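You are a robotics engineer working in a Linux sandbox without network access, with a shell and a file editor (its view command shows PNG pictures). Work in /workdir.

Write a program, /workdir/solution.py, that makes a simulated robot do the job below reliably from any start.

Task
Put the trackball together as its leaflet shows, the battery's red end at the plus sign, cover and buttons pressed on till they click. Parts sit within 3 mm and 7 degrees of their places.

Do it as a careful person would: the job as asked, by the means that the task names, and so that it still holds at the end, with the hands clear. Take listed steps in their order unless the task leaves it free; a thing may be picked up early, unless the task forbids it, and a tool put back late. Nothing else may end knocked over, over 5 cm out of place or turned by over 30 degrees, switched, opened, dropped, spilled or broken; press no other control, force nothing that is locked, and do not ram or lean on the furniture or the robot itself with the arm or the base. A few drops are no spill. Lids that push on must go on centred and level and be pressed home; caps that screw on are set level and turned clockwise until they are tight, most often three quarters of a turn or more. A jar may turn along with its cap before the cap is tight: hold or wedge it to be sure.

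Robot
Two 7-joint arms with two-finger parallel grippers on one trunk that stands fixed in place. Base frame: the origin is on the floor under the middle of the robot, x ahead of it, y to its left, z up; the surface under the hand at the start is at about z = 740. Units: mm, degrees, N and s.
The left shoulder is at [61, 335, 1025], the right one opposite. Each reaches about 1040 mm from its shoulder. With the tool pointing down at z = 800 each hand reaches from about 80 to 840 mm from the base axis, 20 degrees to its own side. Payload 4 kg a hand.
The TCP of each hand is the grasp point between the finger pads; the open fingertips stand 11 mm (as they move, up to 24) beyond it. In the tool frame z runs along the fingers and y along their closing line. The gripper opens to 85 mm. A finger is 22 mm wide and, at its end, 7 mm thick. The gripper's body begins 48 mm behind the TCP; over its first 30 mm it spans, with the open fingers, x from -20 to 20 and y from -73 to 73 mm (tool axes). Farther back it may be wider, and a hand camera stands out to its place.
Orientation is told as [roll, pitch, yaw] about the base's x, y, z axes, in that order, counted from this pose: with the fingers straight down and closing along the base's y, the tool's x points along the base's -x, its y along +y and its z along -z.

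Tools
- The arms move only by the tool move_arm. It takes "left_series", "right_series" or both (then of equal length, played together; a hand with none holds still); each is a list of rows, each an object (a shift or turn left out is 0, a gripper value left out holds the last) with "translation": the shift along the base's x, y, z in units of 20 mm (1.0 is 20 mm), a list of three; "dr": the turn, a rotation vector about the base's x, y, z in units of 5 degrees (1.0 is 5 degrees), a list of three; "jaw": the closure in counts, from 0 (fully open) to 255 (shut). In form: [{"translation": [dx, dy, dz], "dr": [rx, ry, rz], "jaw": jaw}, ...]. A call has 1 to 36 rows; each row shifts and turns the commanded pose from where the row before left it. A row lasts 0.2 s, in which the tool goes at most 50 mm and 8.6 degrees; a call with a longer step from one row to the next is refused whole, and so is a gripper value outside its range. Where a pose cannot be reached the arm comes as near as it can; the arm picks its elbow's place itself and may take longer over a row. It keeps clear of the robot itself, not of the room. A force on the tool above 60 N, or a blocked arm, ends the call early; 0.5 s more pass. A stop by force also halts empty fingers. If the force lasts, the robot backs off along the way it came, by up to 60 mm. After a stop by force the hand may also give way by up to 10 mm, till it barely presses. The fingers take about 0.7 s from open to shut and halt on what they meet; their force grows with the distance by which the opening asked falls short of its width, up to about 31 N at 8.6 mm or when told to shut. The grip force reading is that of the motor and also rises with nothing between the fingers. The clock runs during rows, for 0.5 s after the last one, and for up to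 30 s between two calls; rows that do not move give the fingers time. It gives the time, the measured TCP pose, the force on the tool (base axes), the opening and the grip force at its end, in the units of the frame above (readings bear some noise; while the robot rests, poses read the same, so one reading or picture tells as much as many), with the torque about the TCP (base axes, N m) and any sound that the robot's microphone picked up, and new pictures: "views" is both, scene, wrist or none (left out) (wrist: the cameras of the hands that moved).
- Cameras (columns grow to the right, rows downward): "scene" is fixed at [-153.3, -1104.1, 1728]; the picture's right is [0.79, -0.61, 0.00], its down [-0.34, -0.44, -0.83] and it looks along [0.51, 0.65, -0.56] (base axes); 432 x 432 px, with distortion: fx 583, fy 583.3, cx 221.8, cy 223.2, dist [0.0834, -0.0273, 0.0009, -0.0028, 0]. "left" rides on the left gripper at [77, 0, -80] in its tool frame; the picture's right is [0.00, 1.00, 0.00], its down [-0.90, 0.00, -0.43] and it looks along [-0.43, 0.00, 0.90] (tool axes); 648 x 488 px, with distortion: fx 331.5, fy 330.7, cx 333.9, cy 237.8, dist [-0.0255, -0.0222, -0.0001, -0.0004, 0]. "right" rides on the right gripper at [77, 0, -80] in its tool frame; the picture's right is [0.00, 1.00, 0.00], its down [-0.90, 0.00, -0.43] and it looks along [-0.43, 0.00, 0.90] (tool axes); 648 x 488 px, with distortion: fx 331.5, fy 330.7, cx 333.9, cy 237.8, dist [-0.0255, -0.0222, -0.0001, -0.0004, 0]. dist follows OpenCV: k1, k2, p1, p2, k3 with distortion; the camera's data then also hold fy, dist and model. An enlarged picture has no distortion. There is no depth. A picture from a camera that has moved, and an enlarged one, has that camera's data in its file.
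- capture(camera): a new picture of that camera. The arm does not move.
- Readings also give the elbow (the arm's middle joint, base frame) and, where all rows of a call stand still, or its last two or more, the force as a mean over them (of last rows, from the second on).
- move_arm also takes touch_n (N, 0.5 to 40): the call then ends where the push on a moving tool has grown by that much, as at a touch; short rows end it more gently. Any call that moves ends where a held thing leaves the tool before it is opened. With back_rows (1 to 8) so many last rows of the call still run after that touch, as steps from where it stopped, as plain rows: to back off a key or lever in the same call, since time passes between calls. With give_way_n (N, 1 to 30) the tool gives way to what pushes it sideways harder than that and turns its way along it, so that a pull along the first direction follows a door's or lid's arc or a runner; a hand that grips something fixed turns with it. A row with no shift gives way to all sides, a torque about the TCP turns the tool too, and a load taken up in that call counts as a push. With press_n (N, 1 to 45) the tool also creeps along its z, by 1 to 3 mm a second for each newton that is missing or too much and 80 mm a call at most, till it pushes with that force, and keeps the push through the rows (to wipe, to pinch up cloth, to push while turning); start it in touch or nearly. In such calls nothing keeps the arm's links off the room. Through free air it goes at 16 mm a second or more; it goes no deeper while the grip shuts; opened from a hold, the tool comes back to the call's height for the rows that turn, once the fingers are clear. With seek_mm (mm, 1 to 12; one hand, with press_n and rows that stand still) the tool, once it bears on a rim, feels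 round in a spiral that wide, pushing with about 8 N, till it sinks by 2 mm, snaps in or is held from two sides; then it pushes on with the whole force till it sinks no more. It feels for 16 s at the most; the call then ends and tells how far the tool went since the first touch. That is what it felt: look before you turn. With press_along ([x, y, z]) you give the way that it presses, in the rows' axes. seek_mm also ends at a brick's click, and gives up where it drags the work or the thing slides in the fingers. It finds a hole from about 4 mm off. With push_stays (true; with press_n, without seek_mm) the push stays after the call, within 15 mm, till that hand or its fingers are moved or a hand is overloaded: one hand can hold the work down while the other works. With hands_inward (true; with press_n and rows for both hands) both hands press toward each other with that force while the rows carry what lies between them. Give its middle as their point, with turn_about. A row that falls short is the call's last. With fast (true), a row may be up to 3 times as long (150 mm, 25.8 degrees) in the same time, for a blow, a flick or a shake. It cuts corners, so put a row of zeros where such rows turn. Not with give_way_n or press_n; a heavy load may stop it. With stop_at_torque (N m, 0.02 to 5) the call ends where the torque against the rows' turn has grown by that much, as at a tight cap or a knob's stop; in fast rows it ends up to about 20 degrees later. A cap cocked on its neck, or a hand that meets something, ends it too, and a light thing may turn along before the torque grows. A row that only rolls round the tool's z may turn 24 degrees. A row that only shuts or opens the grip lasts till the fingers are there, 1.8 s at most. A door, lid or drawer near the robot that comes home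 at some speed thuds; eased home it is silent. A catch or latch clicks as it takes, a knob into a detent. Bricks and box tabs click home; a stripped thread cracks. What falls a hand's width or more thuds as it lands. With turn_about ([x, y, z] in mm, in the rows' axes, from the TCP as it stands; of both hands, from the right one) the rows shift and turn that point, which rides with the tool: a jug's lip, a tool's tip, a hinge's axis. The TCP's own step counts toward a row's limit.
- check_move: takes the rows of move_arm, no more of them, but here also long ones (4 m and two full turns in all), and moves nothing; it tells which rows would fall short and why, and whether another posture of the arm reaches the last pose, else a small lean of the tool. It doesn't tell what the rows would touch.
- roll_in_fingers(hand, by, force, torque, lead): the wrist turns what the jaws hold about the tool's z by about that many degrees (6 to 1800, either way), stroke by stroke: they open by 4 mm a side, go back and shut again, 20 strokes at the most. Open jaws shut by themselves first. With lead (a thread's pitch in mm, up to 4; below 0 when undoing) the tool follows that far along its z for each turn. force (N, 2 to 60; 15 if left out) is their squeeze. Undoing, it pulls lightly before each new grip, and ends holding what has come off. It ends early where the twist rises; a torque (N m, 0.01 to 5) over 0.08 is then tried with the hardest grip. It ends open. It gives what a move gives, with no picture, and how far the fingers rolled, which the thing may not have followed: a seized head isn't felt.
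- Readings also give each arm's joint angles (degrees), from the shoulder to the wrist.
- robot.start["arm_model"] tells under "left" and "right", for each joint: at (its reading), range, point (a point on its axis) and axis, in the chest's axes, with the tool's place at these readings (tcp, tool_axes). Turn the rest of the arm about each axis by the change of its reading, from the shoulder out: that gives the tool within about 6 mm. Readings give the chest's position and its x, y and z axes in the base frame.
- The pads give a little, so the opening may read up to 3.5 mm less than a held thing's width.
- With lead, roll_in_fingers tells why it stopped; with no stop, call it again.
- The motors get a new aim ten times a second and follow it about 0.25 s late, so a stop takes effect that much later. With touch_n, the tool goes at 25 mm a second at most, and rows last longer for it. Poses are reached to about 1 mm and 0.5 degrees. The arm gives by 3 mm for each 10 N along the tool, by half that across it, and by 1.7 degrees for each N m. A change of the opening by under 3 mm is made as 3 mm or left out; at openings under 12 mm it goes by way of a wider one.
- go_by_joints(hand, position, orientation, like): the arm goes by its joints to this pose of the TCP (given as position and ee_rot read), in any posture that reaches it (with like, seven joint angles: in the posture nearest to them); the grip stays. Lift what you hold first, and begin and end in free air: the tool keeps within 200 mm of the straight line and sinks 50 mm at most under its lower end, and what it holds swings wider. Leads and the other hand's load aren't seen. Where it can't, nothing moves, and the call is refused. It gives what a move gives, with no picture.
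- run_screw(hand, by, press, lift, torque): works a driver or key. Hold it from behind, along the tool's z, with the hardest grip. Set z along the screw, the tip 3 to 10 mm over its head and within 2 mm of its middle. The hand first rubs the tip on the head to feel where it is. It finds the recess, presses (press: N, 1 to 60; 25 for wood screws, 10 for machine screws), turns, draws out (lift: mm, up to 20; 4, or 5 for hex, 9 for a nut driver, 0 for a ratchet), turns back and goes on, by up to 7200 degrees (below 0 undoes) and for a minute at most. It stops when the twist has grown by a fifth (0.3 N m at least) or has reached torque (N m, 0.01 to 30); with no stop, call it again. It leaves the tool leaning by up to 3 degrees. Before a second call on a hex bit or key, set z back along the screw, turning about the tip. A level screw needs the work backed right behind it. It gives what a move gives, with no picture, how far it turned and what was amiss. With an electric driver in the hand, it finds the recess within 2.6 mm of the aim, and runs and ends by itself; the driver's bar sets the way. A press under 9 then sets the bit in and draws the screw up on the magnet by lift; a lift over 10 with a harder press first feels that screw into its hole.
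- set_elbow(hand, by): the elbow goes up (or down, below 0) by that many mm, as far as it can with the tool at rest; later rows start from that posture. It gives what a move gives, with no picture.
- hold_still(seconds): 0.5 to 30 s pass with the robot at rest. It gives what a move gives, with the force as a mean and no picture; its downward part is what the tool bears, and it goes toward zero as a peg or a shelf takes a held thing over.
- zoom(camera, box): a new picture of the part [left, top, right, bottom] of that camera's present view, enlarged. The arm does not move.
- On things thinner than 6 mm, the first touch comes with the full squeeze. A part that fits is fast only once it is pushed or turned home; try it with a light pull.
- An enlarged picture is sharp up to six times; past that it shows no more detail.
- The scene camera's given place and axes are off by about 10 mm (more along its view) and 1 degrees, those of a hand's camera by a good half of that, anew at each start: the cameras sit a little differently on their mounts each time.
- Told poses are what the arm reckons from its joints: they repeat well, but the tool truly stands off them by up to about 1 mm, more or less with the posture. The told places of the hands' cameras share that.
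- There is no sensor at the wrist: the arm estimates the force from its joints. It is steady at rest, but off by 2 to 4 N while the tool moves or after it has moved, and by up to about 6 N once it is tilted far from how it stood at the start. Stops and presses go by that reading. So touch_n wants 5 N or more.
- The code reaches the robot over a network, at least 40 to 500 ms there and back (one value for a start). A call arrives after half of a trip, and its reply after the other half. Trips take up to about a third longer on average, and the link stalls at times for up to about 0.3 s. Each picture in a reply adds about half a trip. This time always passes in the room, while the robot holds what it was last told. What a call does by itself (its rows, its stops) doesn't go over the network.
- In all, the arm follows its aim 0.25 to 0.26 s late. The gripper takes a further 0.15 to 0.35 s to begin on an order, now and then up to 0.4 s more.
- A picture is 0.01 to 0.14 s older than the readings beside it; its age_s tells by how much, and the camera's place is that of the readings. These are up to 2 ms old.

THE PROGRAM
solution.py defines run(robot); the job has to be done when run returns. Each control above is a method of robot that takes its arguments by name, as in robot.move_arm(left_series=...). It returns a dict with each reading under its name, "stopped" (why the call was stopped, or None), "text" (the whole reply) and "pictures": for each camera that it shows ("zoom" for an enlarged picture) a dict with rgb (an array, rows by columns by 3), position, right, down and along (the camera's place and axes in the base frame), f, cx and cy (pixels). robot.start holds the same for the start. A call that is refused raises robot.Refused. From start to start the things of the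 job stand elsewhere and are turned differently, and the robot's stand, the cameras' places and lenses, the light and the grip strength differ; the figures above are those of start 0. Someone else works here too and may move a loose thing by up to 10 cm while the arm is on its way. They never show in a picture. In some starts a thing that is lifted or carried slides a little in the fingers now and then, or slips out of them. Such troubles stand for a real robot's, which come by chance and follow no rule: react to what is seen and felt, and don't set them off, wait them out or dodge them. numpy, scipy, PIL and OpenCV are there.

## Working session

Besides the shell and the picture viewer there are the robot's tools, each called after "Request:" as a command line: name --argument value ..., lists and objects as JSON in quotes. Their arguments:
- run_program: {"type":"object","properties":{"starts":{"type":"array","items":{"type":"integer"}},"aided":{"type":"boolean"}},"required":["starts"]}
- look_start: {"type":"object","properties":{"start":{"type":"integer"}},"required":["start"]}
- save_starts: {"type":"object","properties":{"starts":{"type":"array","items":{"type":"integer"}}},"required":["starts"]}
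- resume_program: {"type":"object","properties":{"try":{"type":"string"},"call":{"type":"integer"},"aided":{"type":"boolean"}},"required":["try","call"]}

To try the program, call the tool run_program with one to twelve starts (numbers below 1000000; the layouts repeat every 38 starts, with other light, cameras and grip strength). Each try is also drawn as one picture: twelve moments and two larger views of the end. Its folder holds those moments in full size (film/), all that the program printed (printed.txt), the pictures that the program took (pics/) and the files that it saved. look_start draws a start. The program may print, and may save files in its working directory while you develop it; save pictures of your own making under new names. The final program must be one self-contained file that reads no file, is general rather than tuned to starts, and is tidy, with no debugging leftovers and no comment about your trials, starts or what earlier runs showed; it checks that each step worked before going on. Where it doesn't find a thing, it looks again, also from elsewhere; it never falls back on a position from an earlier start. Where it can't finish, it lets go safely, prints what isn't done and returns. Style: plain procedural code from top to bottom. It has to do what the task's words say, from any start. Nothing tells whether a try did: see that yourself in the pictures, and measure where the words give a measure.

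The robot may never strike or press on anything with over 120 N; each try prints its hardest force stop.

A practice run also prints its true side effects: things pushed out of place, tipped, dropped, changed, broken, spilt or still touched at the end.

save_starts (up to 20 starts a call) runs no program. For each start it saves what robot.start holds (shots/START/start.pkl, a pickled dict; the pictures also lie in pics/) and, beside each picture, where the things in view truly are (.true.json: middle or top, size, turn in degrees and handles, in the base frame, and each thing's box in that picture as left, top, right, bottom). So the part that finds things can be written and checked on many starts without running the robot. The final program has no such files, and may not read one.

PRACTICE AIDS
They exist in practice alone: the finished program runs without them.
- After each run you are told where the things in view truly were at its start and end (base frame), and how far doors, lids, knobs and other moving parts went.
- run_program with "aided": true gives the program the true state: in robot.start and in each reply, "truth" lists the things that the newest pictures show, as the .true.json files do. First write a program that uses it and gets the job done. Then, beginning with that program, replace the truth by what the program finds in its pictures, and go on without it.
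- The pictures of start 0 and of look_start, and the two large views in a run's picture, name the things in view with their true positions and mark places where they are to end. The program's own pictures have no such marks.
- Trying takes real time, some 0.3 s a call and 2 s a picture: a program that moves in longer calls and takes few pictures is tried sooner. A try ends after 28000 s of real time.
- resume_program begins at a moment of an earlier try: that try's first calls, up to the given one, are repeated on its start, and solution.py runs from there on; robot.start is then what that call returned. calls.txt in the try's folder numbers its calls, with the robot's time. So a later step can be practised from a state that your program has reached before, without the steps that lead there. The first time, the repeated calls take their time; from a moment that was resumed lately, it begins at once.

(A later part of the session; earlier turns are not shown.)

```bash
cd /workdir/dev && cat e_find.py f_plan.py
```

```text
# ---------------------------------------------------------------------------
# Finding things on the table
# ---------------------------------------------------------------------------

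CELL, MAP_CORNER, MAP_SIZE = 2.0, np.array([320.0, -560.0]), (300, 560)

# For each kind of thing: its colour, the height of its coloured top, that top's outline, and a hole in it.
LOOKS = {"base": ("dark", 10, rounded(128, 136, 15), None),
         "sensor": ("green", 2, rounded(44, 24), rounded(18, 24)),
         "battery": ("blue", 9, rounded(36, 14), None),
         "cup": ("pale", 10, circle(26), circle(12)),
         "cover": ("teal", 18, rounded(78, 38, 8), None),
         "button": ("orange", 20, rounded(52, 20, 5), None),
         "ball": ("red", 24, circle(22), None)}

# The ways in which each kind of thing can rest on the table, about the middle of its coloured top.
ON_SIDE = {"sensor": shift(0, 5, 12) @ turn(x=90), "cup": shift(0, 8, 26) @ turn(x=90),
           "cover": shift(0, 12, 18) @ turn(x=90), "button": shift(0, 16, 10) @ turn(x=90)}
UPSIDE_DOWN = {kind: shift(z=height) @ turn(x=180) for kind, height in (("sensor", 10), ("cup", 16), ("cover", 24), ("button", 22))}
RESTS = {"base": [turn(z=angle) for angle in (0, 90, 180, 270)],
         "sensor": [shift()],
         "battery": [shift(7, 0, 7), turn(z=180) @ shift(7, 0, 7)],
         "cup": [shift(), UPSIDE_DOWN["cup"]],
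         "cover": [shift(), ON_SIDE["cover"], turn(z=180) @ ON_SIDE["cover"], UPSIDE_DOWN["cover"]],
         "button": [shift(), shift(z=7), ON_SIDE["button"], turn(z=180) @ ON_SIDE["button"], UPSIDE_DOWN["button"]],
         "ball": [shift(z=22)]}
# Turns (yaw, pitch, roll) from which to look for a part that has fallen.
ASKEW = [(0, pitch, roll) for pitch in (0, 25, -25) for roll in range(0, 360, 45)]
TUMBLES = {"sensor": ASKEW, "cover": ASKEW, "button": ASKEW, "ball": [(0, 0, 0)],
           "battery": [(yaw, pitch, 0) for yaw in (0, 180) for pitch in (0, 20, -20, 45, -45)],
           "cup": [(yaw, 0, roll) for yaw in range(0, 360, 60) for roll in (15, 50, 90, 160)]}
# How far a thing's lowest point is above the table: on the table, and in its cradle, holder or stand.
SUPPORTS = {"sensor": [0.3], "battery": [0, 4], "cup": [0], "cover": [0], "button": [0, 7], "ball": [0.3, 4.3]}


def ramp(values, low, high):
    return np.clip((values - low) / (high - low), 0, 1)


def colours_of(view):
    """For each colour, how much each pixel has it. The table's wood sets the white balance."""
    if "colours" not in view:
        smooth = cv2.GaussianBlur(view["rgb"].astype(np.float32), (0, 0), 1.0)
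        red, green, blue = np.moveaxis(log_light(smooth), 2, 0)
        u, v = red - green, blue - green
        wood = (abs(u - 0.24) < 0.12) & (abs(v + 0.52) < 0.16) & (green > 4.2)
        if wood.mean() > 0.05:
            u, v = u - np.median(u[wood]) + 0.24, v - np.median(v[wood]) - 0.52
        neutral = ramp(v - 0.5 * u, -0.58, -0.4) * ramp(abs(u - 0.1), 0.45, 0.3)
        orange_in_glare = ramp(u + 0.6 * v, 0.06, 0.18) * ramp(u, 1.0, 0.85) * ramp(v, -0.2, -0.35)
        view["colours"] = {"red": ramp(u, 0.9, 1.3) * ramp(v, -0.8, -0.6),
                           "orange": np.maximum(ramp(u, 0.56, 0.72) * ramp(v, -0.55, -0.75), orange_in_glare),
                           "teal": ramp(u, -0.1, -0.4) * ramp(v, -0.45, -0.3),
                           "green": ramp(u, 0.05, -0.25) * ramp(v, -0.2, -0.4),
                           "blue": ramp(v - u, -0.1, 0.2) * ramp(v, -0.15, 0.05),
                           "pale": neutral * ramp(green, 3.8, 4.3), "dark": neutral * ramp(green, 4.8, 4.4),
                           "wood": ramp(np.hypot(u - 0.24, 0.7 * (v + 0.5)), 0.15, 0.07)}
    return view["colours"]


def covered_by(job, view, solids):
    """The pixels of a view that the solids cover, and a few around them."""
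    mask = np.zeros(view["rgb"].shape[:2], np.uint8)
    to_camera = inverse(camera_pose(view, job["mounts"]))
    for piece in solids:
        cv2.fillConvexPoly(mask, cv2.convexHull(project(view, apply(to_camera, piece["corners"])).astype(np.int32)), 1)
    return cv2.dilate(mask, np.ones((9, 9)))


def from_above(job, view, image, height):
    """An image of a view laid onto the table's map at a height, and the cells that the view shows."""
    hidden = covered_by(job, view, placed(finger_shape(round(view["width"])), view["tool"]))
    cells = np.stack([*np.meshgrid(*map(np.arange, MAP_SIZE), indexing="ij"), np.zeros(MAP_SIZE)], axis=-1)
    local = apply(inverse(camera_pose(view, job["mounts"])), cells * CELL + [*MAP_CORNER, TABLE + height])
    pixels = project(view, local)
    shown = in_picture(view, pixels) & (local[..., 2] > 30) & (sample(hidden, pixels) == 0)
    return sample(image.astype(np.float32), pixels), shown


def colour_map(job, views, colour, height):
    layers_seen = [from_above(job, view, colours_of(view)[colour], height) for view in views]
    total = sum(values * shown for values, shown in layers_seen)
    return (total / np.maximum(sum(shown * 1.0 for _, shown in layers_seen), 1)).astype(np.float32)


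def stamp(outline, angle, radius):
    """A turned outline, filled, on a square of map cells."""
    image = np.zeros((2 * radius + 1,) * 2, np.uint8)
    corners = apply(turn(z=angle), layers((outline, 0)))[:, 1::-1] / CELL + radius
    return cv2.fillConvexPoly(image, (corners * 16).astype(np.int32), 1, shift=4)


def best_matches(image, kernels, count, apart):
    """The best places of turned kernels on a map: (response, pose on the table) for each."""
    responses = np.array([cv2.filter2D(image, -1, kernel, borderType=cv2.BORDER_CONSTANT) for kernel in kernels.values()])
    best, matches = responses.max(axis=0), []
    for _ in range(count):
        row, column = np.unravel_index(best.argmax(), best.shape)
        angle = list(kernels)[responses[:, row, column].argmax()]
        matches.append((float(best[row, column]), shift(*(MAP_CORNER + [row * CELL, column * CELL]), TABLE) @ turn(z=angle)))
        cv2.circle(best, (int(column), int(row)), round(apart / CELL), -1.0, -1)
    return matches


def patches_like(job, kind, views, height):
    """Where the views show, at a height, a patch with the colour and outline of a kind of thing."""
    colour, _, outline, hole = LOOKS[kind]
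    radius, kernels = round(np.linalg.norm(outline, axis=1).max() / CELL) + 8, {}
    for angle in [0] if kind in ("cup", "ball") else range(0, 180, 10):
        whole = stamp(outline, angle, radius)
        inside = whole if hole is None else whole * (1 - stamp(hole, angle, radius))
        around = cv2.dilate(whole, np.ones((3, 3)), iterations=5) - whole
        kernels[angle] = (inside / inside.sum() - around / around.sum()).astype(np.float32)
    matches = best_matches(colour_map(job, views, colour, height), kernels, 8, 0.9 * np.ptp(outline[:, 1]))
    return [(response, pose) for response, pose in matches if response > max(0.15, 0.3 * matches[0][0]) and in_reach(job, pose)]


def in_reach(job, pose):
    """Whether a part could be here: not on the leaflet, and not far from where the parts were at first."""
    if any(np.all(abs(apply(inverse(foot), pose[:3, 3])[:2] - [150, 0]) < [150, 210]) for foot in job["leaflets"]):
        return False
    return job["work area"] is None or cv2.pointPolygonTest(job["work area"], pose[:2, 3], True) > -160


def find_leaflet(job, views):
    """The pose of the leaflet's foot, where pale card begins behind the bare table, as a list of one or none."""
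    strips = [rounded(12, 400, 0, x) for x in (6, -6)]
    kernels = {angle: (stamp(strips[0], angle, 102) - 1.0 * stamp(strips[1], angle, 102)).astype(np.float32) / 1200
               for angle in range(-12, 13, 3)}
    response, pose = best_matches(colour_map(job, views, "pale", 2), kernels, 1, 1)[0]
    return [pose] if response > 0.15 else []


def refine(job, pieces, pose, views, sigma, reaches, others=()):
    """Lays a shape onto the views. Gives its pose, and the share and number of outline points that lie on edges."""
    terms = []
    for view in views:
        camera = camera_pose(view, job["mounts"])
        if in_picture(view, project(view, apply(inverse(camera), pose[:3, 3])), -60):
            terms.append((view, pieces, lambda step, camera=camera: (camera, nudge(pose, step)),
                          placed(finger_shape(round(view["width"])), view["tool"]) + list(others)))
    if not terms:
        return pose, 0.0, 0
    step, counts = fit(terms, np.zeros(6), sigma, reaches)
    return nudge(pose, step), counts[:, 1].sum() / max(counts[:, 0].sum(), 1), counts[:, 1].sum()


def resting_guesses(job, kind, views):
    """For each patch that looks like a kind of thing: its response, and the poses in which the thing may rest there."""
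    return [(response, [patch @ rest for rest in RESTS[kind]]) for response, patch in patches_like(job, kind, views, LOOKS[kind][1])]


def tumbled_guesses(job, kind, views):
    """The same for a part that has fallen, and may lie askew on other things."""
    patches = [(response, raised(patch, height)) for height in (5, 14, 23, 32, 41) for response, patch in patches_like(job, kind, views, height)]
    turns = [turn(z=yaw) @ turn(y=pitch) @ turn(x=roll) @ shift(*-middle_of(kind, shift())) for yaw, pitch, roll in TUMBLES[kind]]
    return [(response, [patch @ tumble for tumble in turns]) for response, patch in patches
            if not any(other > response and norm(near[:2, 3] - patch[:2, 3]) < 20 for other, near in patches)]


def candidates(job, pieces, guesses, views, loose, others=()):
    """The best fit for each patch as (merit, share, pose). Loose tells how far height and tilt may be off."""
    found = []
    for response, starts in guesses:
        fits = []
        for start in starts:
            pose = refine(job, pieces, start, views, [6, 6, loose, 2 * loose, 2 * loose, 8], [8, 5], others)[0]
            fits.append(refine(job, pieces, pose, views, [3, 3, 3 * loose, 6 * loose, 6 * loose, 5], [3, 2, 1.5, 1.5], others))
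        pose, share, count = max(fits, key=lambda result: result[1] * min(result[2], 40))
        note("  candidate", pose[:3, 3], pose[2, :3], share, count, response) if share > 0.4 else None
        if count >= 20:
            found.append((share * math.sqrt(response), share, pose))
    return sorted(found, key=lambda candidate: -candidate[0])


def find_base(job, views):
    """The base's pose, or None."""
    found = candidates(job, assembly(job), resting_guesses(job, "base", views), views, 0.01)
    return next((pose for _, share, pose in found if share > 0.35), None)


def find_parts(job, kind, count, views):
    """The poses of up to so many loose parts of a kind. Places where a close look has found none count less."""
    taken = [middle_of(kind, job["base"] @ pose) for other, pose in job["fitted"] if other == kind]
    others, poses = placed(assembly(job), job["base"]), []
    found = candidates(job, SHAPES[kind], [(0.8, [seat]) for seat in free_seats(job, kind)], views, 1.0, others)
    for guesses, loose, least in ((resting_guesses, 1.0, 0.68), (tumbled_guesses, 5.0, 0.55)):
        if len(poses) < count:
            found += candidates(job, SHAPES[kind], guesses(job, kind, views), views, loose, others)
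        for _, share, pose in sorted(found, key=lambda candidate: -candidate[0]):
            middle = middle_of(kind, pose)
            doubt = 0.1 * sum(other == kind and norm(middle - place) < 30 for other, place in job["vain looks"])
            if share - doubt > least and all(norm(middle - other) > 17 for other in taken):
                poses.append(plain(kind, pose) if on_base(job, pose) else settled(kind, pose, 3.5))
                taken.append(middle)
    return poses[:count]


def middle_of(kind, pose):
    return apply(pose, solids_of(SHAPES[kind])[0]["corners"].mean(axis=0))


def lowest(pieces, pose):
    return min(apply(pose, piece["corners"])[:, 2].min() for piece in solids_of(pieces))


def plain(kind, pose):
    """The pose without the turns that make no difference to a ball or a battery."""
    if kind == "ball":
        return shift(*pose[:3, 3])
    if kind == "battery":
        return shift(*pose[:3, 3]) @ turn(z=heading(pose)) @ turn(y=-math.degrees(math.asin(np.clip(pose[2, 0], -1, 1))))
    return pose


def settled(kind, pose, slack):
    """The pose set level, if it nearly is, and onto what bears it, if it is within the slack of that."""
    pose = plain(kind, pose)
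    axis = max(np.vstack([pose[:3, :3].T, -pose[:3, :3].T]), key=lambda direction: direction[2])
    if axis[2] > math.cos(math.radians(8)):
        middle = middle_of(kind, pose)
        pose = shift(*middle) @ turn(*np.degrees(np.cross(axis, [0, 0, 1]))) @ shift(*-middle) @ pose
    gaps = lowest(SHAPES[kind], pose) - TABLE - np.array(SUPPORTS[kind])
    gap = gaps[abs(gaps).argmin()]
    return raised(pose, -gap) if abs(gap) < slack or gaps[0] < 0 else pose


def assembly(job):
    """The base with the parts that are fitted to it."""
    return SHAPES["base"] + [piece for kind, pose in job["fitted"] for piece in placed(SHAPES[kind], pose)]


def free_seats(job, kind):
    return [job["base"] @ seat for seat in SEATS[kind]
            if not any(other == kind and norm(seat[:3, 3] - pose[:3, 3]) < 9 for other, pose in job["fitted"])]


def on_base(job, pose):
    return bool(np.all(abs((inverse(job["base"]) @ pose)[:2, 3]) < 75))


def surroundings(job, but=None):
    """The solids of all known things, but for one loose part."""
    pieces = placed(assembly(job), job["base"]) + [piece for foot in job["leaflets"] for piece in placed(SHAPES["leaflet"], foot)]
    for part in job["loose"]:
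        if part is not but:
            pieces += placed(SHAPES[part["kind"]], part["pose"])
        if part["kind"] == "battery" and 2 < part["pose"][2, 3] - TABLE - 7 < 6.5:
            pieces += placed(CRADLE, part["pose"])
    return solids_of(pieces)


def seen_through(job, views, masks, height):
    """The cells of the table's map at a height that some view shows within its mask, or that no view shows."""
    free, unseen = np.zeros(MAP_SIZE, np.uint8), np.ones(MAP_SIZE, np.uint8)
    for view, mask in zip(views, masks):
        values, shown = from_above(job, view, mask, height)
        free |= shown & (values > 0.5)
        unseen &= ~shown
    return cv2.morphologyEx(free | unseen, cv2.MORPH_OPEN, np.ones((3, 3)))


def map_clutter(job, views):
    """For each cell of the table's map, how far it is from any unknown thing: on the table, and 30 mm above it."""
    low = seen_through(job, views, [colours_of(view)["wood"] for view in views], 0.0)
    for pieces, pose in [(SHAPES["base"], job["base"])] + [(SHAPES[part["kind"]], part["pose"]) for part in job["loose"]]:
        corners = np.vstack([apply(pose, piece["corners"]) for piece in solids_of(pieces)])
        outline = cv2.convexHull(((corners[:, :2] - MAP_CORNER) / CELL)[:, ::-1].round().astype(np.int32))
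        cv2.polylines(cv2.fillConvexPoly(low, outline, 1), [outline], True, 1, 5)
    known = surroundings(dict(job, leaflets=[]))
    masks = [colours_of(view)["wood"] + colours_of(view)["pale"] + covered_by(job, view, known) for view in views]
    return [cv2.distanceTransform(cv2.morphologyEx(free, cv2.MORPH_CLOSE, np.ones((4, 4))), cv2.DIST_L2, 5) * CELL
            for free in (low, seen_through(job, views, masks, 30.0))]


def room_at(room, points):
    cells = np.clip(((points[:, :2] - MAP_CORNER) / CELL).round().astype(int), 0, np.array(MAP_SIZE) - 1)
    return room[cells[:, 0], cells[:, 1]]
# ---------------------------------------------------------------------------
# Choosing how to take a part
# ---------------------------------------------------------------------------

# Where a part can be pinched: the point between the pads, the turn from the part's y to their closing line, the width,
# how far the tips may reach past the point (best first), and the cost of choosing this pinch.
ACROSS, ALONG, THROUGH = [(0, 0, 0), (0, 0, 180)], [(0, 0, 90), (0, 0, -90)], [(90, 0, 0), (-90, 0, 0)]
PINCHES = {"sensor": [((0, 0, 6), ACROSS[:1], 24, (4.7, 3.0, 2.0), 0), ((0, 0, 7), ALONG[:1], 18, (3.5,), 2),
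                      ((0, 0, 1), ALONG[:1], 44, (6.0, 3.0), 3), ((0, 0, 5), THROUGH, 10, (5.0,), 4)],
           "battery": [*[((x, 0, 0), ACROSS, 14, (5.7, 4.0, 2.3), abs(x) / 10) for x in (0, 5, -5)],
                       ((0, 0, 0), ALONG, 50, (4.0,), 2)],
           "cup": [((0, 0, 9), ACROSS[:1], 52, (5.0, 3.0), 0), ((0, 0, 8), THROUGH, 16, (2.0,), 4)],
           "cover": [*[((x, 0, 20), ACROSS[:1], 38, (9.0, 5.0), abs(x) / 12) for x in (0, 14, -14)],
                     ((0, 0, 20), ALONG[:1], 78, (9.0, 5.0), 2), ((0, 0, 7), ALONG[:1], 73, (3.0,), 3),
                     ((0, 0, 12), THROUGH, 24, (2.0,), 4)],
           "button": [*[((x, 0, 16), ACROSS[:1], 20, (4.5, 2.5, 1.0), abs(x) / 10) for x in (0, 12, -12)],
                      ((0, 0, 16), ALONG[:1], 52, (5.0, 3.0), 3), ((0, 0, 12), ALONG[:1], 52, (3.0,), 5),
                      ((0, 0, 11), THROUGH, 22, (6.0,), 4)],
           "ball": [((0, 0, 0), ACROSS[:1], 44, (10.0, 6.0), 0)]}
# How a part may be let go on the way to its seat, the handiest first.
WAYSIDE_RESTS = {"sensor": [shift(z=8), shift(z=2) @ ON_SIDE["sensor"], UPSIDE_DOWN["sensor"]], "battery": [shift(z=7)],
                 "cup": [shift(), ON_SIDE["cup"], UPSIDE_DOWN["cup"]], "cover": [shift(), ON_SIDE["cover"], UPSIDE_DOWN["cover"]],
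                 "button": [shift(), shift(z=3) @ ON_SIDE["button"], UPSIDE_DOWN["button"]], "ball": [shift(z=22)]}
MAY_FALL = {"sensor": 4.0, "button": 4.5, "ball": 7.0}  # how far above its seat a part may be let go
HOVER = 46.0


@functools.lru_cache(maxsize=None)
def grips_of(kind):
    """All grips of a kind of part: the tool's poses in the part's frame, their widths and their costs."""
    leans, points, grips = [0, 5, 10, 15, 20, *range(27, 180, 7)], cloud_of(SHAPES[kind]), []
    for point, spins, width, bites, cost in PINCHES[kind]:
        for spin, lean, aside, bite in itertools.product(spins, {*leans, *(-lean for lean in leans)}, (0, 3, -3, 6, -6), bites):
            tips = shift(*point) @ turn(*spin) @ turn(y=lean) @ DOWN @ shift(aside, 0, bite)
            x, y, z = apply(inverse(tips), points).T
            if not np.any((abs(x) < 12) & (abs(y) > width / 2 + 1) & (z < 1)):
                grips.append((tips @ shift(z=-fingertip(width)), width, cost + 2 * (bites[0] - bite) / bites[0] + (aside / 8) ** 2))
    return tuple(np.array(column) for column in zip(*grips))


def same_poses(kind, poses):
    return np.array([pose @ turn(z=360 * k / SYMMETRY[kind]) for pose in poses for k in range(SYMMETRY[kind])])


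def depth_outside(points, piece, reach):
    """Roughly the least distance of the points from a solid, or the reach if it is more."""
    low, high = piece["corners"].min(axis=0) - reach, piece["corners"].max(axis=0) + reach
    near = points[np.all((points > low) & (points < high), axis=1)]
    return (near @ piece["planes"][:, :3].T + piece["planes"][:, 3]).max(axis=1).min(initial=reach)


def cloud_of(pieces):
    return np.vstack([np.vstack([piece["edges"][:, :3], piece["corners"]]) for piece in solids_of(pieces)])


def clearance(pieces, tool, solids, reach=8.0):
    """The gap between a shape that rides on the tool and the solids around it."""
    points = apply(tool, cloud_of(pieces))
    low, high = points.min(axis=0) - reach, points.max(axis=0) + reach
    near = [piece for piece in solids if np.all(piece["corners"].max(axis=0) > low) and np.all(piece["corners"].min(axis=0) < high)]
    corners = apply(inverse(tool), np.vstack([np.zeros((0, 3))] + [piece["corners"] for piece in near]))
    return min([depth_outside(points, piece, reach) for piece in near]
               + [depth_outside(corners, piece, reach) for piece in solids_of(pieces)])


def stance_costs(hand, tools, widths):
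    """How awkward each tool pose is for an arm; endless where it is out of reach or too near the table."""
    flat = tools.reshape(-1, 4, 4)
    costs = np.full(len(flat), np.inf)
    widths = np.broadcast_to(widths, tools.shape[:-2]).ravel()
    for width in np.unique(widths):
        rows = np.flatnonzero((widths == width) & (flat[:, 2, 2] < -0.45))
        corners = np.vstack([piece["corners"] for piece in hand_shape(width)])
        heights = flat[rows, 2, :3] @ corners.T + flat[rows, 2, 3:] - TABLE
        low = (heights - np.where(corners[:, 2] < -40, 6.0, 0.0)).min(axis=1)
        effort = np.maximum(strain(hand, flat[rows]), strain(hand, raised(flat[rows], HOVER)))
        lean = np.degrees(np.arccos(np.minimum(-flat[rows, 2, 2], 1)))
        cost = 1.2 * effort ** 2 + (lean / 22) ** 2
        costs[rows] = np.where((effort < 1) & (low > 1.0), cost, np.inf)
    return costs.reshape(tools.shape[:-2])


def crowding(job, tool, width, solids):
    """The cost of the fingers' nearness to other things at a tool pose; endless where they would touch."""
    gap = min(clearance(hand_shape(min(width + 5, 85)), tool, solids, 5.0), clearance(finger_shape(width)[:2], tool, solids, 5.0))
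    if gap < 0.3:
        return np.inf
    fingers = apply(tool, cloud_of(finger_shape(min(width + 8, 85))))
    fingers = fingers[fingers[:, 2] < TABLE + 38]
    body = apply(tool, cloud_of(hand_shape(width)[4:]))
    body = body[body[:, 2] < TABLE + 45]
    return (2.5 * ((5 - gap) / 5) ** 2 + 5 * np.sum(room_at(job["room"], fingers) < 2) / max(len(fingers), 50)
            + 4 * min(np.sum(room_at(job["headroom"], body) < 7), 3))


def best_stance(job, tools, costs, width, solids):
    """The cheapest of the tool poses, as (cost, index)."""
    best = (np.inf, 0)
    for k in np.argsort(costs):
        if costs[k] >= best[0]:
            break
        best = min(best, (costs[k] + crowding(job, tools[k], width, solids), k))
    return best


def plan_move(job, part, goals, onward=0.0):
    """The best hand and grip to bring a loose part to one of the goals, which may each add an onward cost; or None."""
    kind, seated = part["kind"], on_base(job, goals[0])
    grips, widths, grip_costs = grips_of(kind)
    starts, ends = same_poses(kind, [part["pose"]]), same_poses(kind, goals)
    onward = np.repeat(np.broadcast_to(onward, len(goals)), SYMMETRY[kind])
    picks, places = starts[None] @ grips[:, None], raised(ends, MAY_FALL.get(kind, 0.0) * seated)[None] @ grips[:, None]
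    solids = surroundings(job, part)
    options = []
    for hand in SIDE:
        pick_costs, place_costs = stance_costs(hand, picks, widths[:, None]), np.full(places.shape[:2], np.inf)
        usable = np.isfinite(pick_costs).any(axis=1)
        place_costs[usable] = stance_costs(hand, places[usable], widths[usable, None]) + onward
        place_costs[seated & (places[..., 2, 0] < -0.57)] = np.inf  # the camera would hang too low to see the seat
        for failed_hand, failed in job["failed grips"]:
            alike = (np.linalg.norm(picks[..., :3, 3] - failed[:3, 3], axis=-1) < 8) & (abs(picks[..., :3, 1] @ failed[:3, 1]) > 0.95)
            pick_costs += alike * (1.0 + (hand == failed_hand) + 2 * (picks[..., :3, 0] @ failed[:3, 0] > 0.9))
        least = grip_costs + pick_costs.min(axis=1) + place_costs.min(axis=1)
        options += [(least[g], hand, g, pick_costs[g], place_costs[g]) for g in np.flatnonzero(np.isfinite(least))]
    best = None
    for tried, (least, hand, g, pick_costs, place_costs) in enumerate(sorted(options, key=lambda option: option[0])):
        if best and (least > best["cost"] or tried > 400):
            break
        pick_cost, start = best_stance(job, picks[g], pick_costs, widths[g], solids)
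        if pick_cost < np.inf:
            place_cost, end = best_stance(job, places[g], place_costs, widths[g], solids)
            cost = grip_costs[g] + pick_cost + place_cost
            if cost < (best["cost"] if best else np.inf):
                best = {"cost": cost, "part": part, "hand": hand, "grip": grips[g], "width": widths[g],
                        "start": starts[start], "goal": ends[end], "detour": not seated}
    return best


def free_spots(job, part, count):
    """Places on the table where a part can be set down and taken again, handiest first."""
    spots = np.array([[x, y, TABLE] for x in range(360, 800, 8) for y in range(-400, 450, 8)
                      if cv2.pointPolygonTest(job["work area"], (x, y), False) > 0], float)
    room = room_at(job["room"], spots)
    for piece in surroundings(job, part):
        outline = cv2.convexHull(piece["corners"][:, :2].astype(np.float32))
        room = np.minimum(room, [-cv2.pointPolygonTest(outline, spot[:2], True) for spot in spots])
    need = np.linalg.norm(cloud_of(SHAPES[part["kind"]])[:, :2], axis=1).max() + 8
    stretch = np.hypot(spots[:, 0] - 60, abs(spots[:, 1]) + 330)
    merit = np.minimum(room, need + 25) - 0.4 * np.maximum(stretch - 690, 0)
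    chosen = []
    for k in np.argsort(-merit):
        if room[k] > need and len(chosen) < count and all(norm(spots[k] - other) > 60 for other in chosen):
            chosen.append(spots[k])
    return chosen


def plan_detour(job, part, seats):
    """The first of the moves by way of free spots, and turning the part up if need be, that end at a seat; or None."""
    goals, onward, best = [], [], None
    spots = free_spots(job, part, 3)
    for rest in WAYSIDE_RESTS[part["kind"]]:
        handier = len(goals)
        for pose in [shift(*spot) @ turn(z=angle) @ rest for spot in spots for angle in range(0, 360, 45)]:
            there = dict(part, pose=pose)
            later = dict(job, loose=[there if other is part else other for other in job["loose"]])
            plan = plan_move(later, there, seats) or handier and plan_move(later, there, goals[:handier], onward[:handier])
            if plan:
                goals.append(pose)
                onward.append(plan["cost"] + 3)
        best = plan_move(job, part, goals, onward) if goals else None
        if best and best["cost"] < min(onward) + 12:
            break
    return best
```

```bash
cd /workdir/dev && sed -n 1,330p g_job.py
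```

```text
# ---------------------------------------------------------------------------
# Looking over the table
# ---------------------------------------------------------------------------

ORDER = ["sensor", "battery", "cup", "cover", "button", "button", "ball"]

# Tool poses for the left hand (x, y, z, yaw, pitch), mirrored for the right: two rounds of looks from different places.
ROUNDS = [[(580, 300, 990, 25, 8), (620, 130, 960, 10, 6), (560, -40, 980, 0, 3)],
          [(500, 360, 960, 30, 0), (480, 160, 950, 15, 0), (470, -30, 950, 0, 0), (640, 60, 930, 20, -8), (690, 240, 950, 10, -5)]]


def parking(hand):
    return tool_at(380, 470 * SIDE[hand], 1050, 55 * SIDE[hand])


def route(job, hand, goal, load, width, but):
    """Tool poses up, across and down to a goal, over everything that is known to stand in the way."""
    start = tool_pose(job, hand)
    solids = surroundings(job, but) if job["base"] is not None else []
    pieces = hand_shape(round(max(opening(job, hand), width or 0))) + list(load)
    floor = max(start[2, 3], goal[2, 3])
    if not load and norm(start[:2, 3] - goal[:2, 3]) > 110:
        floor = max(floor, TABLE + 135)
    for height in floor + np.arange(0, 200, 12):
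        first, last = raised(start, height - start[2, 3]), raised(goal, height - goal[2, 3])
        across = way_round(hand, first, last, job["readings"][hand + "_joint angles"][6], 15.0 if load else 35.0)
        if all(clearance(pieces, tool, solids) > 5 for tool in across[:-1]):
            break
    rise = path_between(start, first, 0, 15.0 if load else 30.0) if height > start[2, 3] + 1 else []
    sink = path_between(last, goal, 0, 15.0 if load else 25.0) if height > goal[2, 3] + 1 else []
    return [drawn_in(hand, tool) for tool in (rise + across + sink)[:-1]] + [goal]


def travel(job, hand, goal, load=(), width=None, but=None):
    """Takes a hand to a pose, with the other one out of its way. Tells whether it arrived."""
    if job["working"] not in (hand, None):
        park(job, job["working"])
    job["working"] = hand
    for _ in range(3):
        reply = follow(job, hand, route(job, hand, goal, load, width, but), width)
        miss = step_between(tool_pose(job, hand), goal)
        note("  MISS", hand, miss, job["readings"][hand + "_joint angles"]) if norm(miss) > 3 else None
        if reply["stopped"] or norm(miss) < 3:
            return not reply["stopped"]
        if tangled(job, hand):
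            swing_to_parking(job, hand)
    return False


def tangled(job, hand):
    """Whether the elbow has come down, or the wrist has flipped or is wound up."""
    joints = job["readings"][hand + "_joint angles"]
    return abs(joints[2]) > 70 or abs(joints[4]) > 168 or joints[5] < 8 or abs(joints[6]) > 173


def swing_to_parking(job, hand):
    """Lifts a hand, and brings it to its parking place by its joints, the elbow up and the wrist unwound."""
    tool, goal = tool_pose(job, hand), parking(hand)
    if tool[2, 3] < TABLE + 180:
        move_to(job, hand, drawn_in(hand, raised(tool, 70)))
        move_to(job, hand, drawn_in(hand, shift(min(600 - tool[0, 3], 0), 0, TABLE + 220 - tool[2, 3]) @ tool))
    yaw, pitch, roll = angles_of(goal)
    try:
        command(job, "go_by_joints", hand=hand, position=goal[:3, 3].tolist(), orientation=[roll, pitch, yaw],
                like=postures(hand, goal[None])[0][0].tolist())
    except job["robot"].Refused:
        note("  go_by_joints refused", hand)
        follow(job, hand, route(job, hand, goal, (), None, None))


def park(job, hand):
    job["working"] = hand
    if not travel(job, hand, parking(hand), width=85):
        swing_to_parking(job, hand)
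    job["working"] = None


def look_round(job, hand, stations):
    views = []
    for x, y, z, yaw, pitch in stations:
        travel(job, hand, tool_at(x, y * SIDE[hand], z, yaw * SIDE[hand], pitch), width=85)
        views.append(look(job, hand))
    return views


def look_from_sides(job, hand, point, count):
    """Pictures of a point from several sides, beginning with the side that the camera is on."""
    side = SIDE[hand]
    azimuth = math.degrees(math.atan2(point[1] - 330 * side, point[0] - 60))
    stations = []
    for yaw in (30, 90, 150, 210):
        tools = [aimed_at(point, 215, azimuth + side * yaw, pitch) for pitch in (0, -10, 10, -20, 20, -30)]
        stations += [tool for tool in tools if strain(hand, [tool])[0] < 0.9
                     and clearance(hand_shape(85), tool, surroundings(job), 20) > 15][:1]
    views = []
    while stations and len(views) < count:
        rolls = postures(hand, np.array(stations))[0][:, 6]
        if travel(job, hand, stations.pop(abs(rolls - job["readings"][hand + "_joint angles"][6]).argmin()), width=85):
            views.append(look(job, hand))
    return views


def look_at_base(job, hand, count):
    return look_from_sides(job, hand, raised(job["base"], 16)[:3, 3], count)


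def pad_terms(views):
    """The terms by which the finger pads in pictures tell how their camera sits, given by the first six parameters."""
    return [(view, pads, lambda params: (nudge(CAMERA_ON_TOOL, params[:6]), shift()), links)
            for view in views for pads, links in [visible_pads(round(view["width"], 1))]]


def calibrate(job, hand, views):
    """Finds how a camera sits on its hand, from the pads and several looks at the base. Tells whether they agree."""
    views, fits = views + look_at_base(job, hand, 4), []
    for rest in RESTS["base"]:
        def base_at(params, base=job["base"] @ rest):
            return nudge(base, np.r_[params[6:8], 0, 0, 0, params[8]])

        terms = [(view, SHAPES["base"], lambda params, tool=view["tool"]: (tool @ nudge(CAMERA_ON_TOOL, params[:6]), base_at(params)),
                  placed(finger_shape(85), view["tool"])) for view in views]
        params, counts = fit(terms + pad_terms(views), np.r_[job["mounts"][hand], 0, 0, 0], [5, 5, 5, 1, 1, 1, 5, 5, 3],
                             [8, 6, 4, 4, 2, 2, 1, 1, 1])
        fits.append((params[:6], base_at(params), counts[:len(views)]))
    mount, base, counts = max(fits, key=lambda result: result[2][:, 1].sum())
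    shares = [on_edge / points for points, on_edge in counts if points > 80]
    note("calibrate", hand, mount, shares, [result[2][:, 1].sum() for result in fits])
    agreed = len(shares) >= 2 and np.median(shares) > 0.65
    if agreed:
        job["mounts"][hand], job["base"] = mount, base
        job["calibrated"].add(hand)
    return agreed


def missing(job):
    """The kinds of the parts that are still to be fitted, in the leaflet's order."""
    kinds = list(ORDER)
    for kind, _ in job["fitted"]:
        kinds.remove(kind)
    return kinds


def survey(job, thorough):
    """Looks over the table with both hands and notes where things are. Tells whether it found the base."""
    views = look_from_sides(job, job["working"], job["lost at"], 3) if job["lost at"] is not None else []
    for hand in sorted(SIDE, key=lambda hand: hand != job["working"]):
        own = look_round(job, hand, ROUNDS[0] + ROUNDS[1] * thorough)
        if hand not in job["calibrated"]:
            job["mounts"][hand] = fit(pad_terms(own), np.zeros(6), [5, 5, 8, 0.3, 0.3, 0.3], [14, 12, 8, 5, 5])[0]
        views += own
    job["leaflets"] = find_leaflet(job, views) or job["leaflets"]
    base = find_base(job, views)
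    if base is None or not (job["leaflets"] or thorough):
        return False
    job["base"], job["loose"], job["lost at"] = base, [], None
    for hand in sorted(set(SIDE) - job["calibrated"], key=lambda hand: hand != job["working"]):
        if not calibrate(job, hand, [view for view in views if view["hand"] == hand]):
            return False
    if thorough:
        views += look_at_base(job, job["working"], 3)
    if not measure_base(job, views):
        return False
    for kind in dict.fromkeys(missing(job)):
        job["loose"] += [{"kind": kind, "pose": pose} for pose in find_parts(job, kind, missing(job).count(kind), views)]
    if job["work area"] is None:
        borne = [*apply(job["base"], layers((rounded(110, 118), 0))), *(part["pose"][:3, 3] for part in job["loose"])]
        job["work area"] = cv2.convexHull(np.float32(borne)[:, :2].copy())
    job["room"], job["headroom"] = map_clutter(job, views)
    note_state(job)
    return True


def measure_base(job, views, load=()):
    """Measures the base again, near where it was. Tells whether it is there."""
    others = list(load) + [piece for kind, pose in job["fitted"] for piece in placed(SHAPES[kind], job["base"] @ pose)]
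    others += [piece for part in job["loose"] if not load for piece in placed(SHAPES[part["kind"]], part["pose"])]
    unmoved = refine(job, SHAPES["base"], job["base"], views, [0.7, 0.7, 0.3, 0.1, 0.1, 0.5], [1.5, 1, 1], others)
    rough = refine(job, SHAPES["base"], job["base"], views, [3, 3, 0.3, 0.1, 0.1, 2], [6, 4], others)[0]
    moved = refine(job, SHAPES["base"], rough, views, [2, 2, 0.3, 0.1, 0.1, 1], [2, 1, 1], others)
    pose, share, count = moved if moved[1] > unmoved[1] + 0.1 else unmoved
    note("  base", step_between(job["base"], pose), share, count, "other", step_between(job["base"], moved[0])[:2], moved[1], unmoved[1])
    if share < 0.55 or count < 25:
        return False
    job["base"] = shift(*pose[:2, 3], TABLE) @ turn(z=heading(pose))
    return True


def measure_part(job, kind, pose, views, others):
    """A part's pose near the given one, and the share of its outline that bears it out."""
    pose = refine(job, SHAPES[kind], pose, views, [4, 4, 2, 3, 3, 6], [7, 5, 3], others)[0]
    pose, share, count = refine(job, SHAPES[kind], pose, views, [3, 3, 3, 5, 5, 4], [2.5, 2, 1.5, 1.5], others)
    return plain(kind, pose), share if count >= 15 else 0.0


def track(job, part, views):
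    """Measures a loose part again; it is taken to rest level where that fits as well. Tells whether it is there."""
    kind, others = part["kind"], surroundings(job, part)
    pose, share = measure_part(job, kind, part["pose"], views, others)
    level, level_share, _ = refine(job, SHAPES[kind], settled(kind, pose, 4.5), views, [2, 2, 0.01, 0.01, 0.01, 2], [2, 1.5, 1.5], others)
    note("  track", kind, len(views), step_between(part["pose"], pose), share, step_between(pose, level), level_share)
    if share > 0.5:
        part["pose"] = plain(kind, level) if level_share > share - 0.2 else pose
    return share > 0.5


# ---------------------------------------------------------------------------
# Taking a part and letting it go
# ---------------------------------------------------------------------------


def backed_off(tool, by):
    """The pose from which the fingers come down on either side of a part, this much higher."""
    closing = tool[:3, 1]
    way = np.array([0, 0, 1]) - closing * closing[2]
    return shift(*(way * by / way[2])) @ tool


def side_view(job, hand, hover, width):
    """A pose near the hovering one, from which the camera sees the same place at another angle."""
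    solids = surroundings(job)
    for x, y in [(-60, 0), (-35, 50), (-35, -50), (0, 60), (0, -60), (35, 45), (35, -45), (60, 0)]:
        tool = shift(*(turn(z=angles_of(hover)[0] + 180)[:3, :3] @ [x, y, 30])) @ hover
        if strain(hand, [tool])[0] < 0.9 and clearance(hand_shape(width), tool, solids, 12) > 10:
            return tool
    return drawn_in(hand, raised(hover, 60))


def roomy_opening(tool, width, solids):
    """The widest opening, up to 7 mm a side more than the part, that leaves the fingers clear."""
    least = min(clearance(finger_shape(min(width + 5, 85)), tool, solids), 3.0)
    for extra in (14, 11, 8):
        if clearance(finger_shape(min(width + extra, 85)), tool, solids) >= least - 0.01:
            return min(width + extra, 85)
    return min(width + 5, 85)


def holding(job, plan):
    """Whether the fingers still have the part. If they have closed in on it, they are first given time to shut."""
    if 4.0 < opening(job, plan["hand"]) < plan["width"] - 4.5:
        set_fingers(job, plan["hand"], 0)
    return opening(job, plan["hand"]) > 4.0


def pick(job, plan):
    """Takes a part as planned and lifts it, noting its pose in the tool's frame. Tells whether it has it."""
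    part, hand, width = plan["part"], plan["hand"], plan["width"]
    kind, planned = part["kind"], part["pose"]
    grip = inverse(planned) @ plan["start"] @ plan["grip"]
    wide = roomy_opening(planned @ grip, width, surroundings(job, part))
    travel(job, hand, side_view(job, hand, backed_off(planned @ grip, HOVER), wide), width=wide)
    views = [look(job, hand, middle_of(kind, planned), 70)]
    job["sure"] = track(job, part, views)
    if job["sure"]:
        travel(job, hand, backed_off(part["pose"] @ grip, HOVER), but=part)
        views.append(look(job, hand, middle_of(kind, part["pose"]), 50))
        job["sure"] = track(job, part, views[1:]) and track(job, part, views)
    tool = part["pose"] @ grip
    if not job["sure"]:
        job["failed grips"].append((hand, tool))
        job["vain looks"].append((kind, middle_of(kind, planned)))
    if not job["sure"] or norm(step_between(planned @ grip, tool)) > 9:
        return False
    note("  pick at", part["pose"][:3, 3], heading(part["pose"]), "open", wide, truth_of(job, kind))
    if not move_to(job, hand, backed_off(tool, 20), touch_n=10)["stopped"]:
        move_to(job, hand, tool, 10.0, touch_n=10)
    note("  down", step_between(tool, tool_pose(job, hand)))
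    if norm(tool[:3, 3] - tool_pose(job, hand)[:3, 3]) < 2.5:
        set_fingers(job, hand, 0)
        note("  closed", opening(job, hand))
        if -4.5 < opening(job, hand) - width < 2.0:
            plan["held"] = shift(*(inverse(tool_pose(job, hand)) @ tool)[:3, 3] * [1, 0, 1]) @ inverse(plan["grip"])
            measure_grip(job, plan)
            move_to(job, hand, backed_off(tool, 40), 10.0)
            if holding(job, plan):
                return True
        else:
            set_fingers(job, hand, wide)
    job["failed grips"].append((hand, tool))
    job["sure"], job["lost at"] = False, middle_of(kind, part["pose"])
    move_to(job, hand, backed_off(tool_pose(job, hand), HOVER))
    return False


def fit_held(job, plan, view, start, sigma, reaches):
    """Lays the held part onto a view, with sigma across, along the closing line and downward. Gives its pose and share."""
    kind, camera = plan["part"]["kind"], nudge(CAMERA_ON_TOOL, job["mounts"][plan["hand"]])
    downs = np.array([plan["down"], -view["tool"][2, :3]])
    frame = shift(z=fingertip(plan["width"]) - 5) @ turn(y=math.degrees(math.atan2(downs[:, 0].sum(), downs[:, 2].sum())))
    sigma = np.add(sigma, np.eye(6)[0] * sigma[2] * norm(downs[0] - downs[1]) / 2)

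    def pose_at(step):
        return frame @ nudge(shift(), step) @ inverse(frame) @ start

    pieces = [piece for piece in SHAPES[kind] if piece["tone"] != "dark" or kind == "sensor"]
    step, counts = fit([(view, pieces, lambda step: (camera, pose_at(step)), finger_shape(round(view["width"])))],
                       np.zeros(6), sigma, reaches)
    return pose_at(step), counts[0, 1] / max(counts[0, 0], 20)


def look_at_held(job, plan):
    return look(job, plan["hand"], middle_of(plan["part"]["kind"], held_pose(job, plan)), 50)


def measure_grip(job, plan):
    """Measures how a part that has just been pinched, and still rests where it was, lies between the fingers."""
    plan["down"] = -tool_pose(job, plan["hand"])[2, :3]
    if plan["part"]["kind"] != "ball":  # too glossy to measure from so near, and the cup guides it
        view = look_at_held(job, plan)
        pose, share = fit_held(job, plan, view, plan["held"], [1.5, 0.7, 0.25, 0.3, 0.4, 0.7], [2.5, 1.5, 1.5])
        note("  grip", step_between(plan["held"], pose), share, truth_of(job, plan["part"]["kind"], view["tool"] @ pose))
        if share > 0.5:
            plan["held"] = pose


def measure_held(job, plan):
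    """Measures how far the held part has sunk and turned in the fingers. Tells whether it was seen there."""
    if plan["part"]["kind"] == "ball":
        return True
    view, held = look_at_held(job, plan), plan["held"]
    pose, share = fit_held(job, plan, view, held, [0.3, 0.3, 3, 0.2, 0.3, 0.4], [5, 3, 2, 1.5, 1.5])
    note("    held first", step_between(held, pose), share)
    if share < 0.5 or norm(step_between(held, pose)[:3]) > 1.0:
        pinch = shift(z=fingertip(plan["width"]) - 5)
        for sunk, angle in [(sunk, angle) for angle in (0, -10, 10, -22, 22) for sunk in (2, 7)]:
            start = shift(*(sunk * plan["down"])) @ pinch @ turn(y=angle) @ inverse(pinch) @ held
            other, other_share = fit_held(job, plan, view, start, [0.7, 0.3, 3, 0.3, 5, 0.5], [4, 2.5, 1.5, 1.5, 1.5])
            if other_share > share + (0.06 if angle or sunk > 2 else -0.02):
                pose, share = other, other_share
    note("  held", step_between(held, pose), share, truth_of(job, plan["part"]["kind"], view["tool"] @ pose))
    plan["down"] = -view["tool"][2, :3]
```

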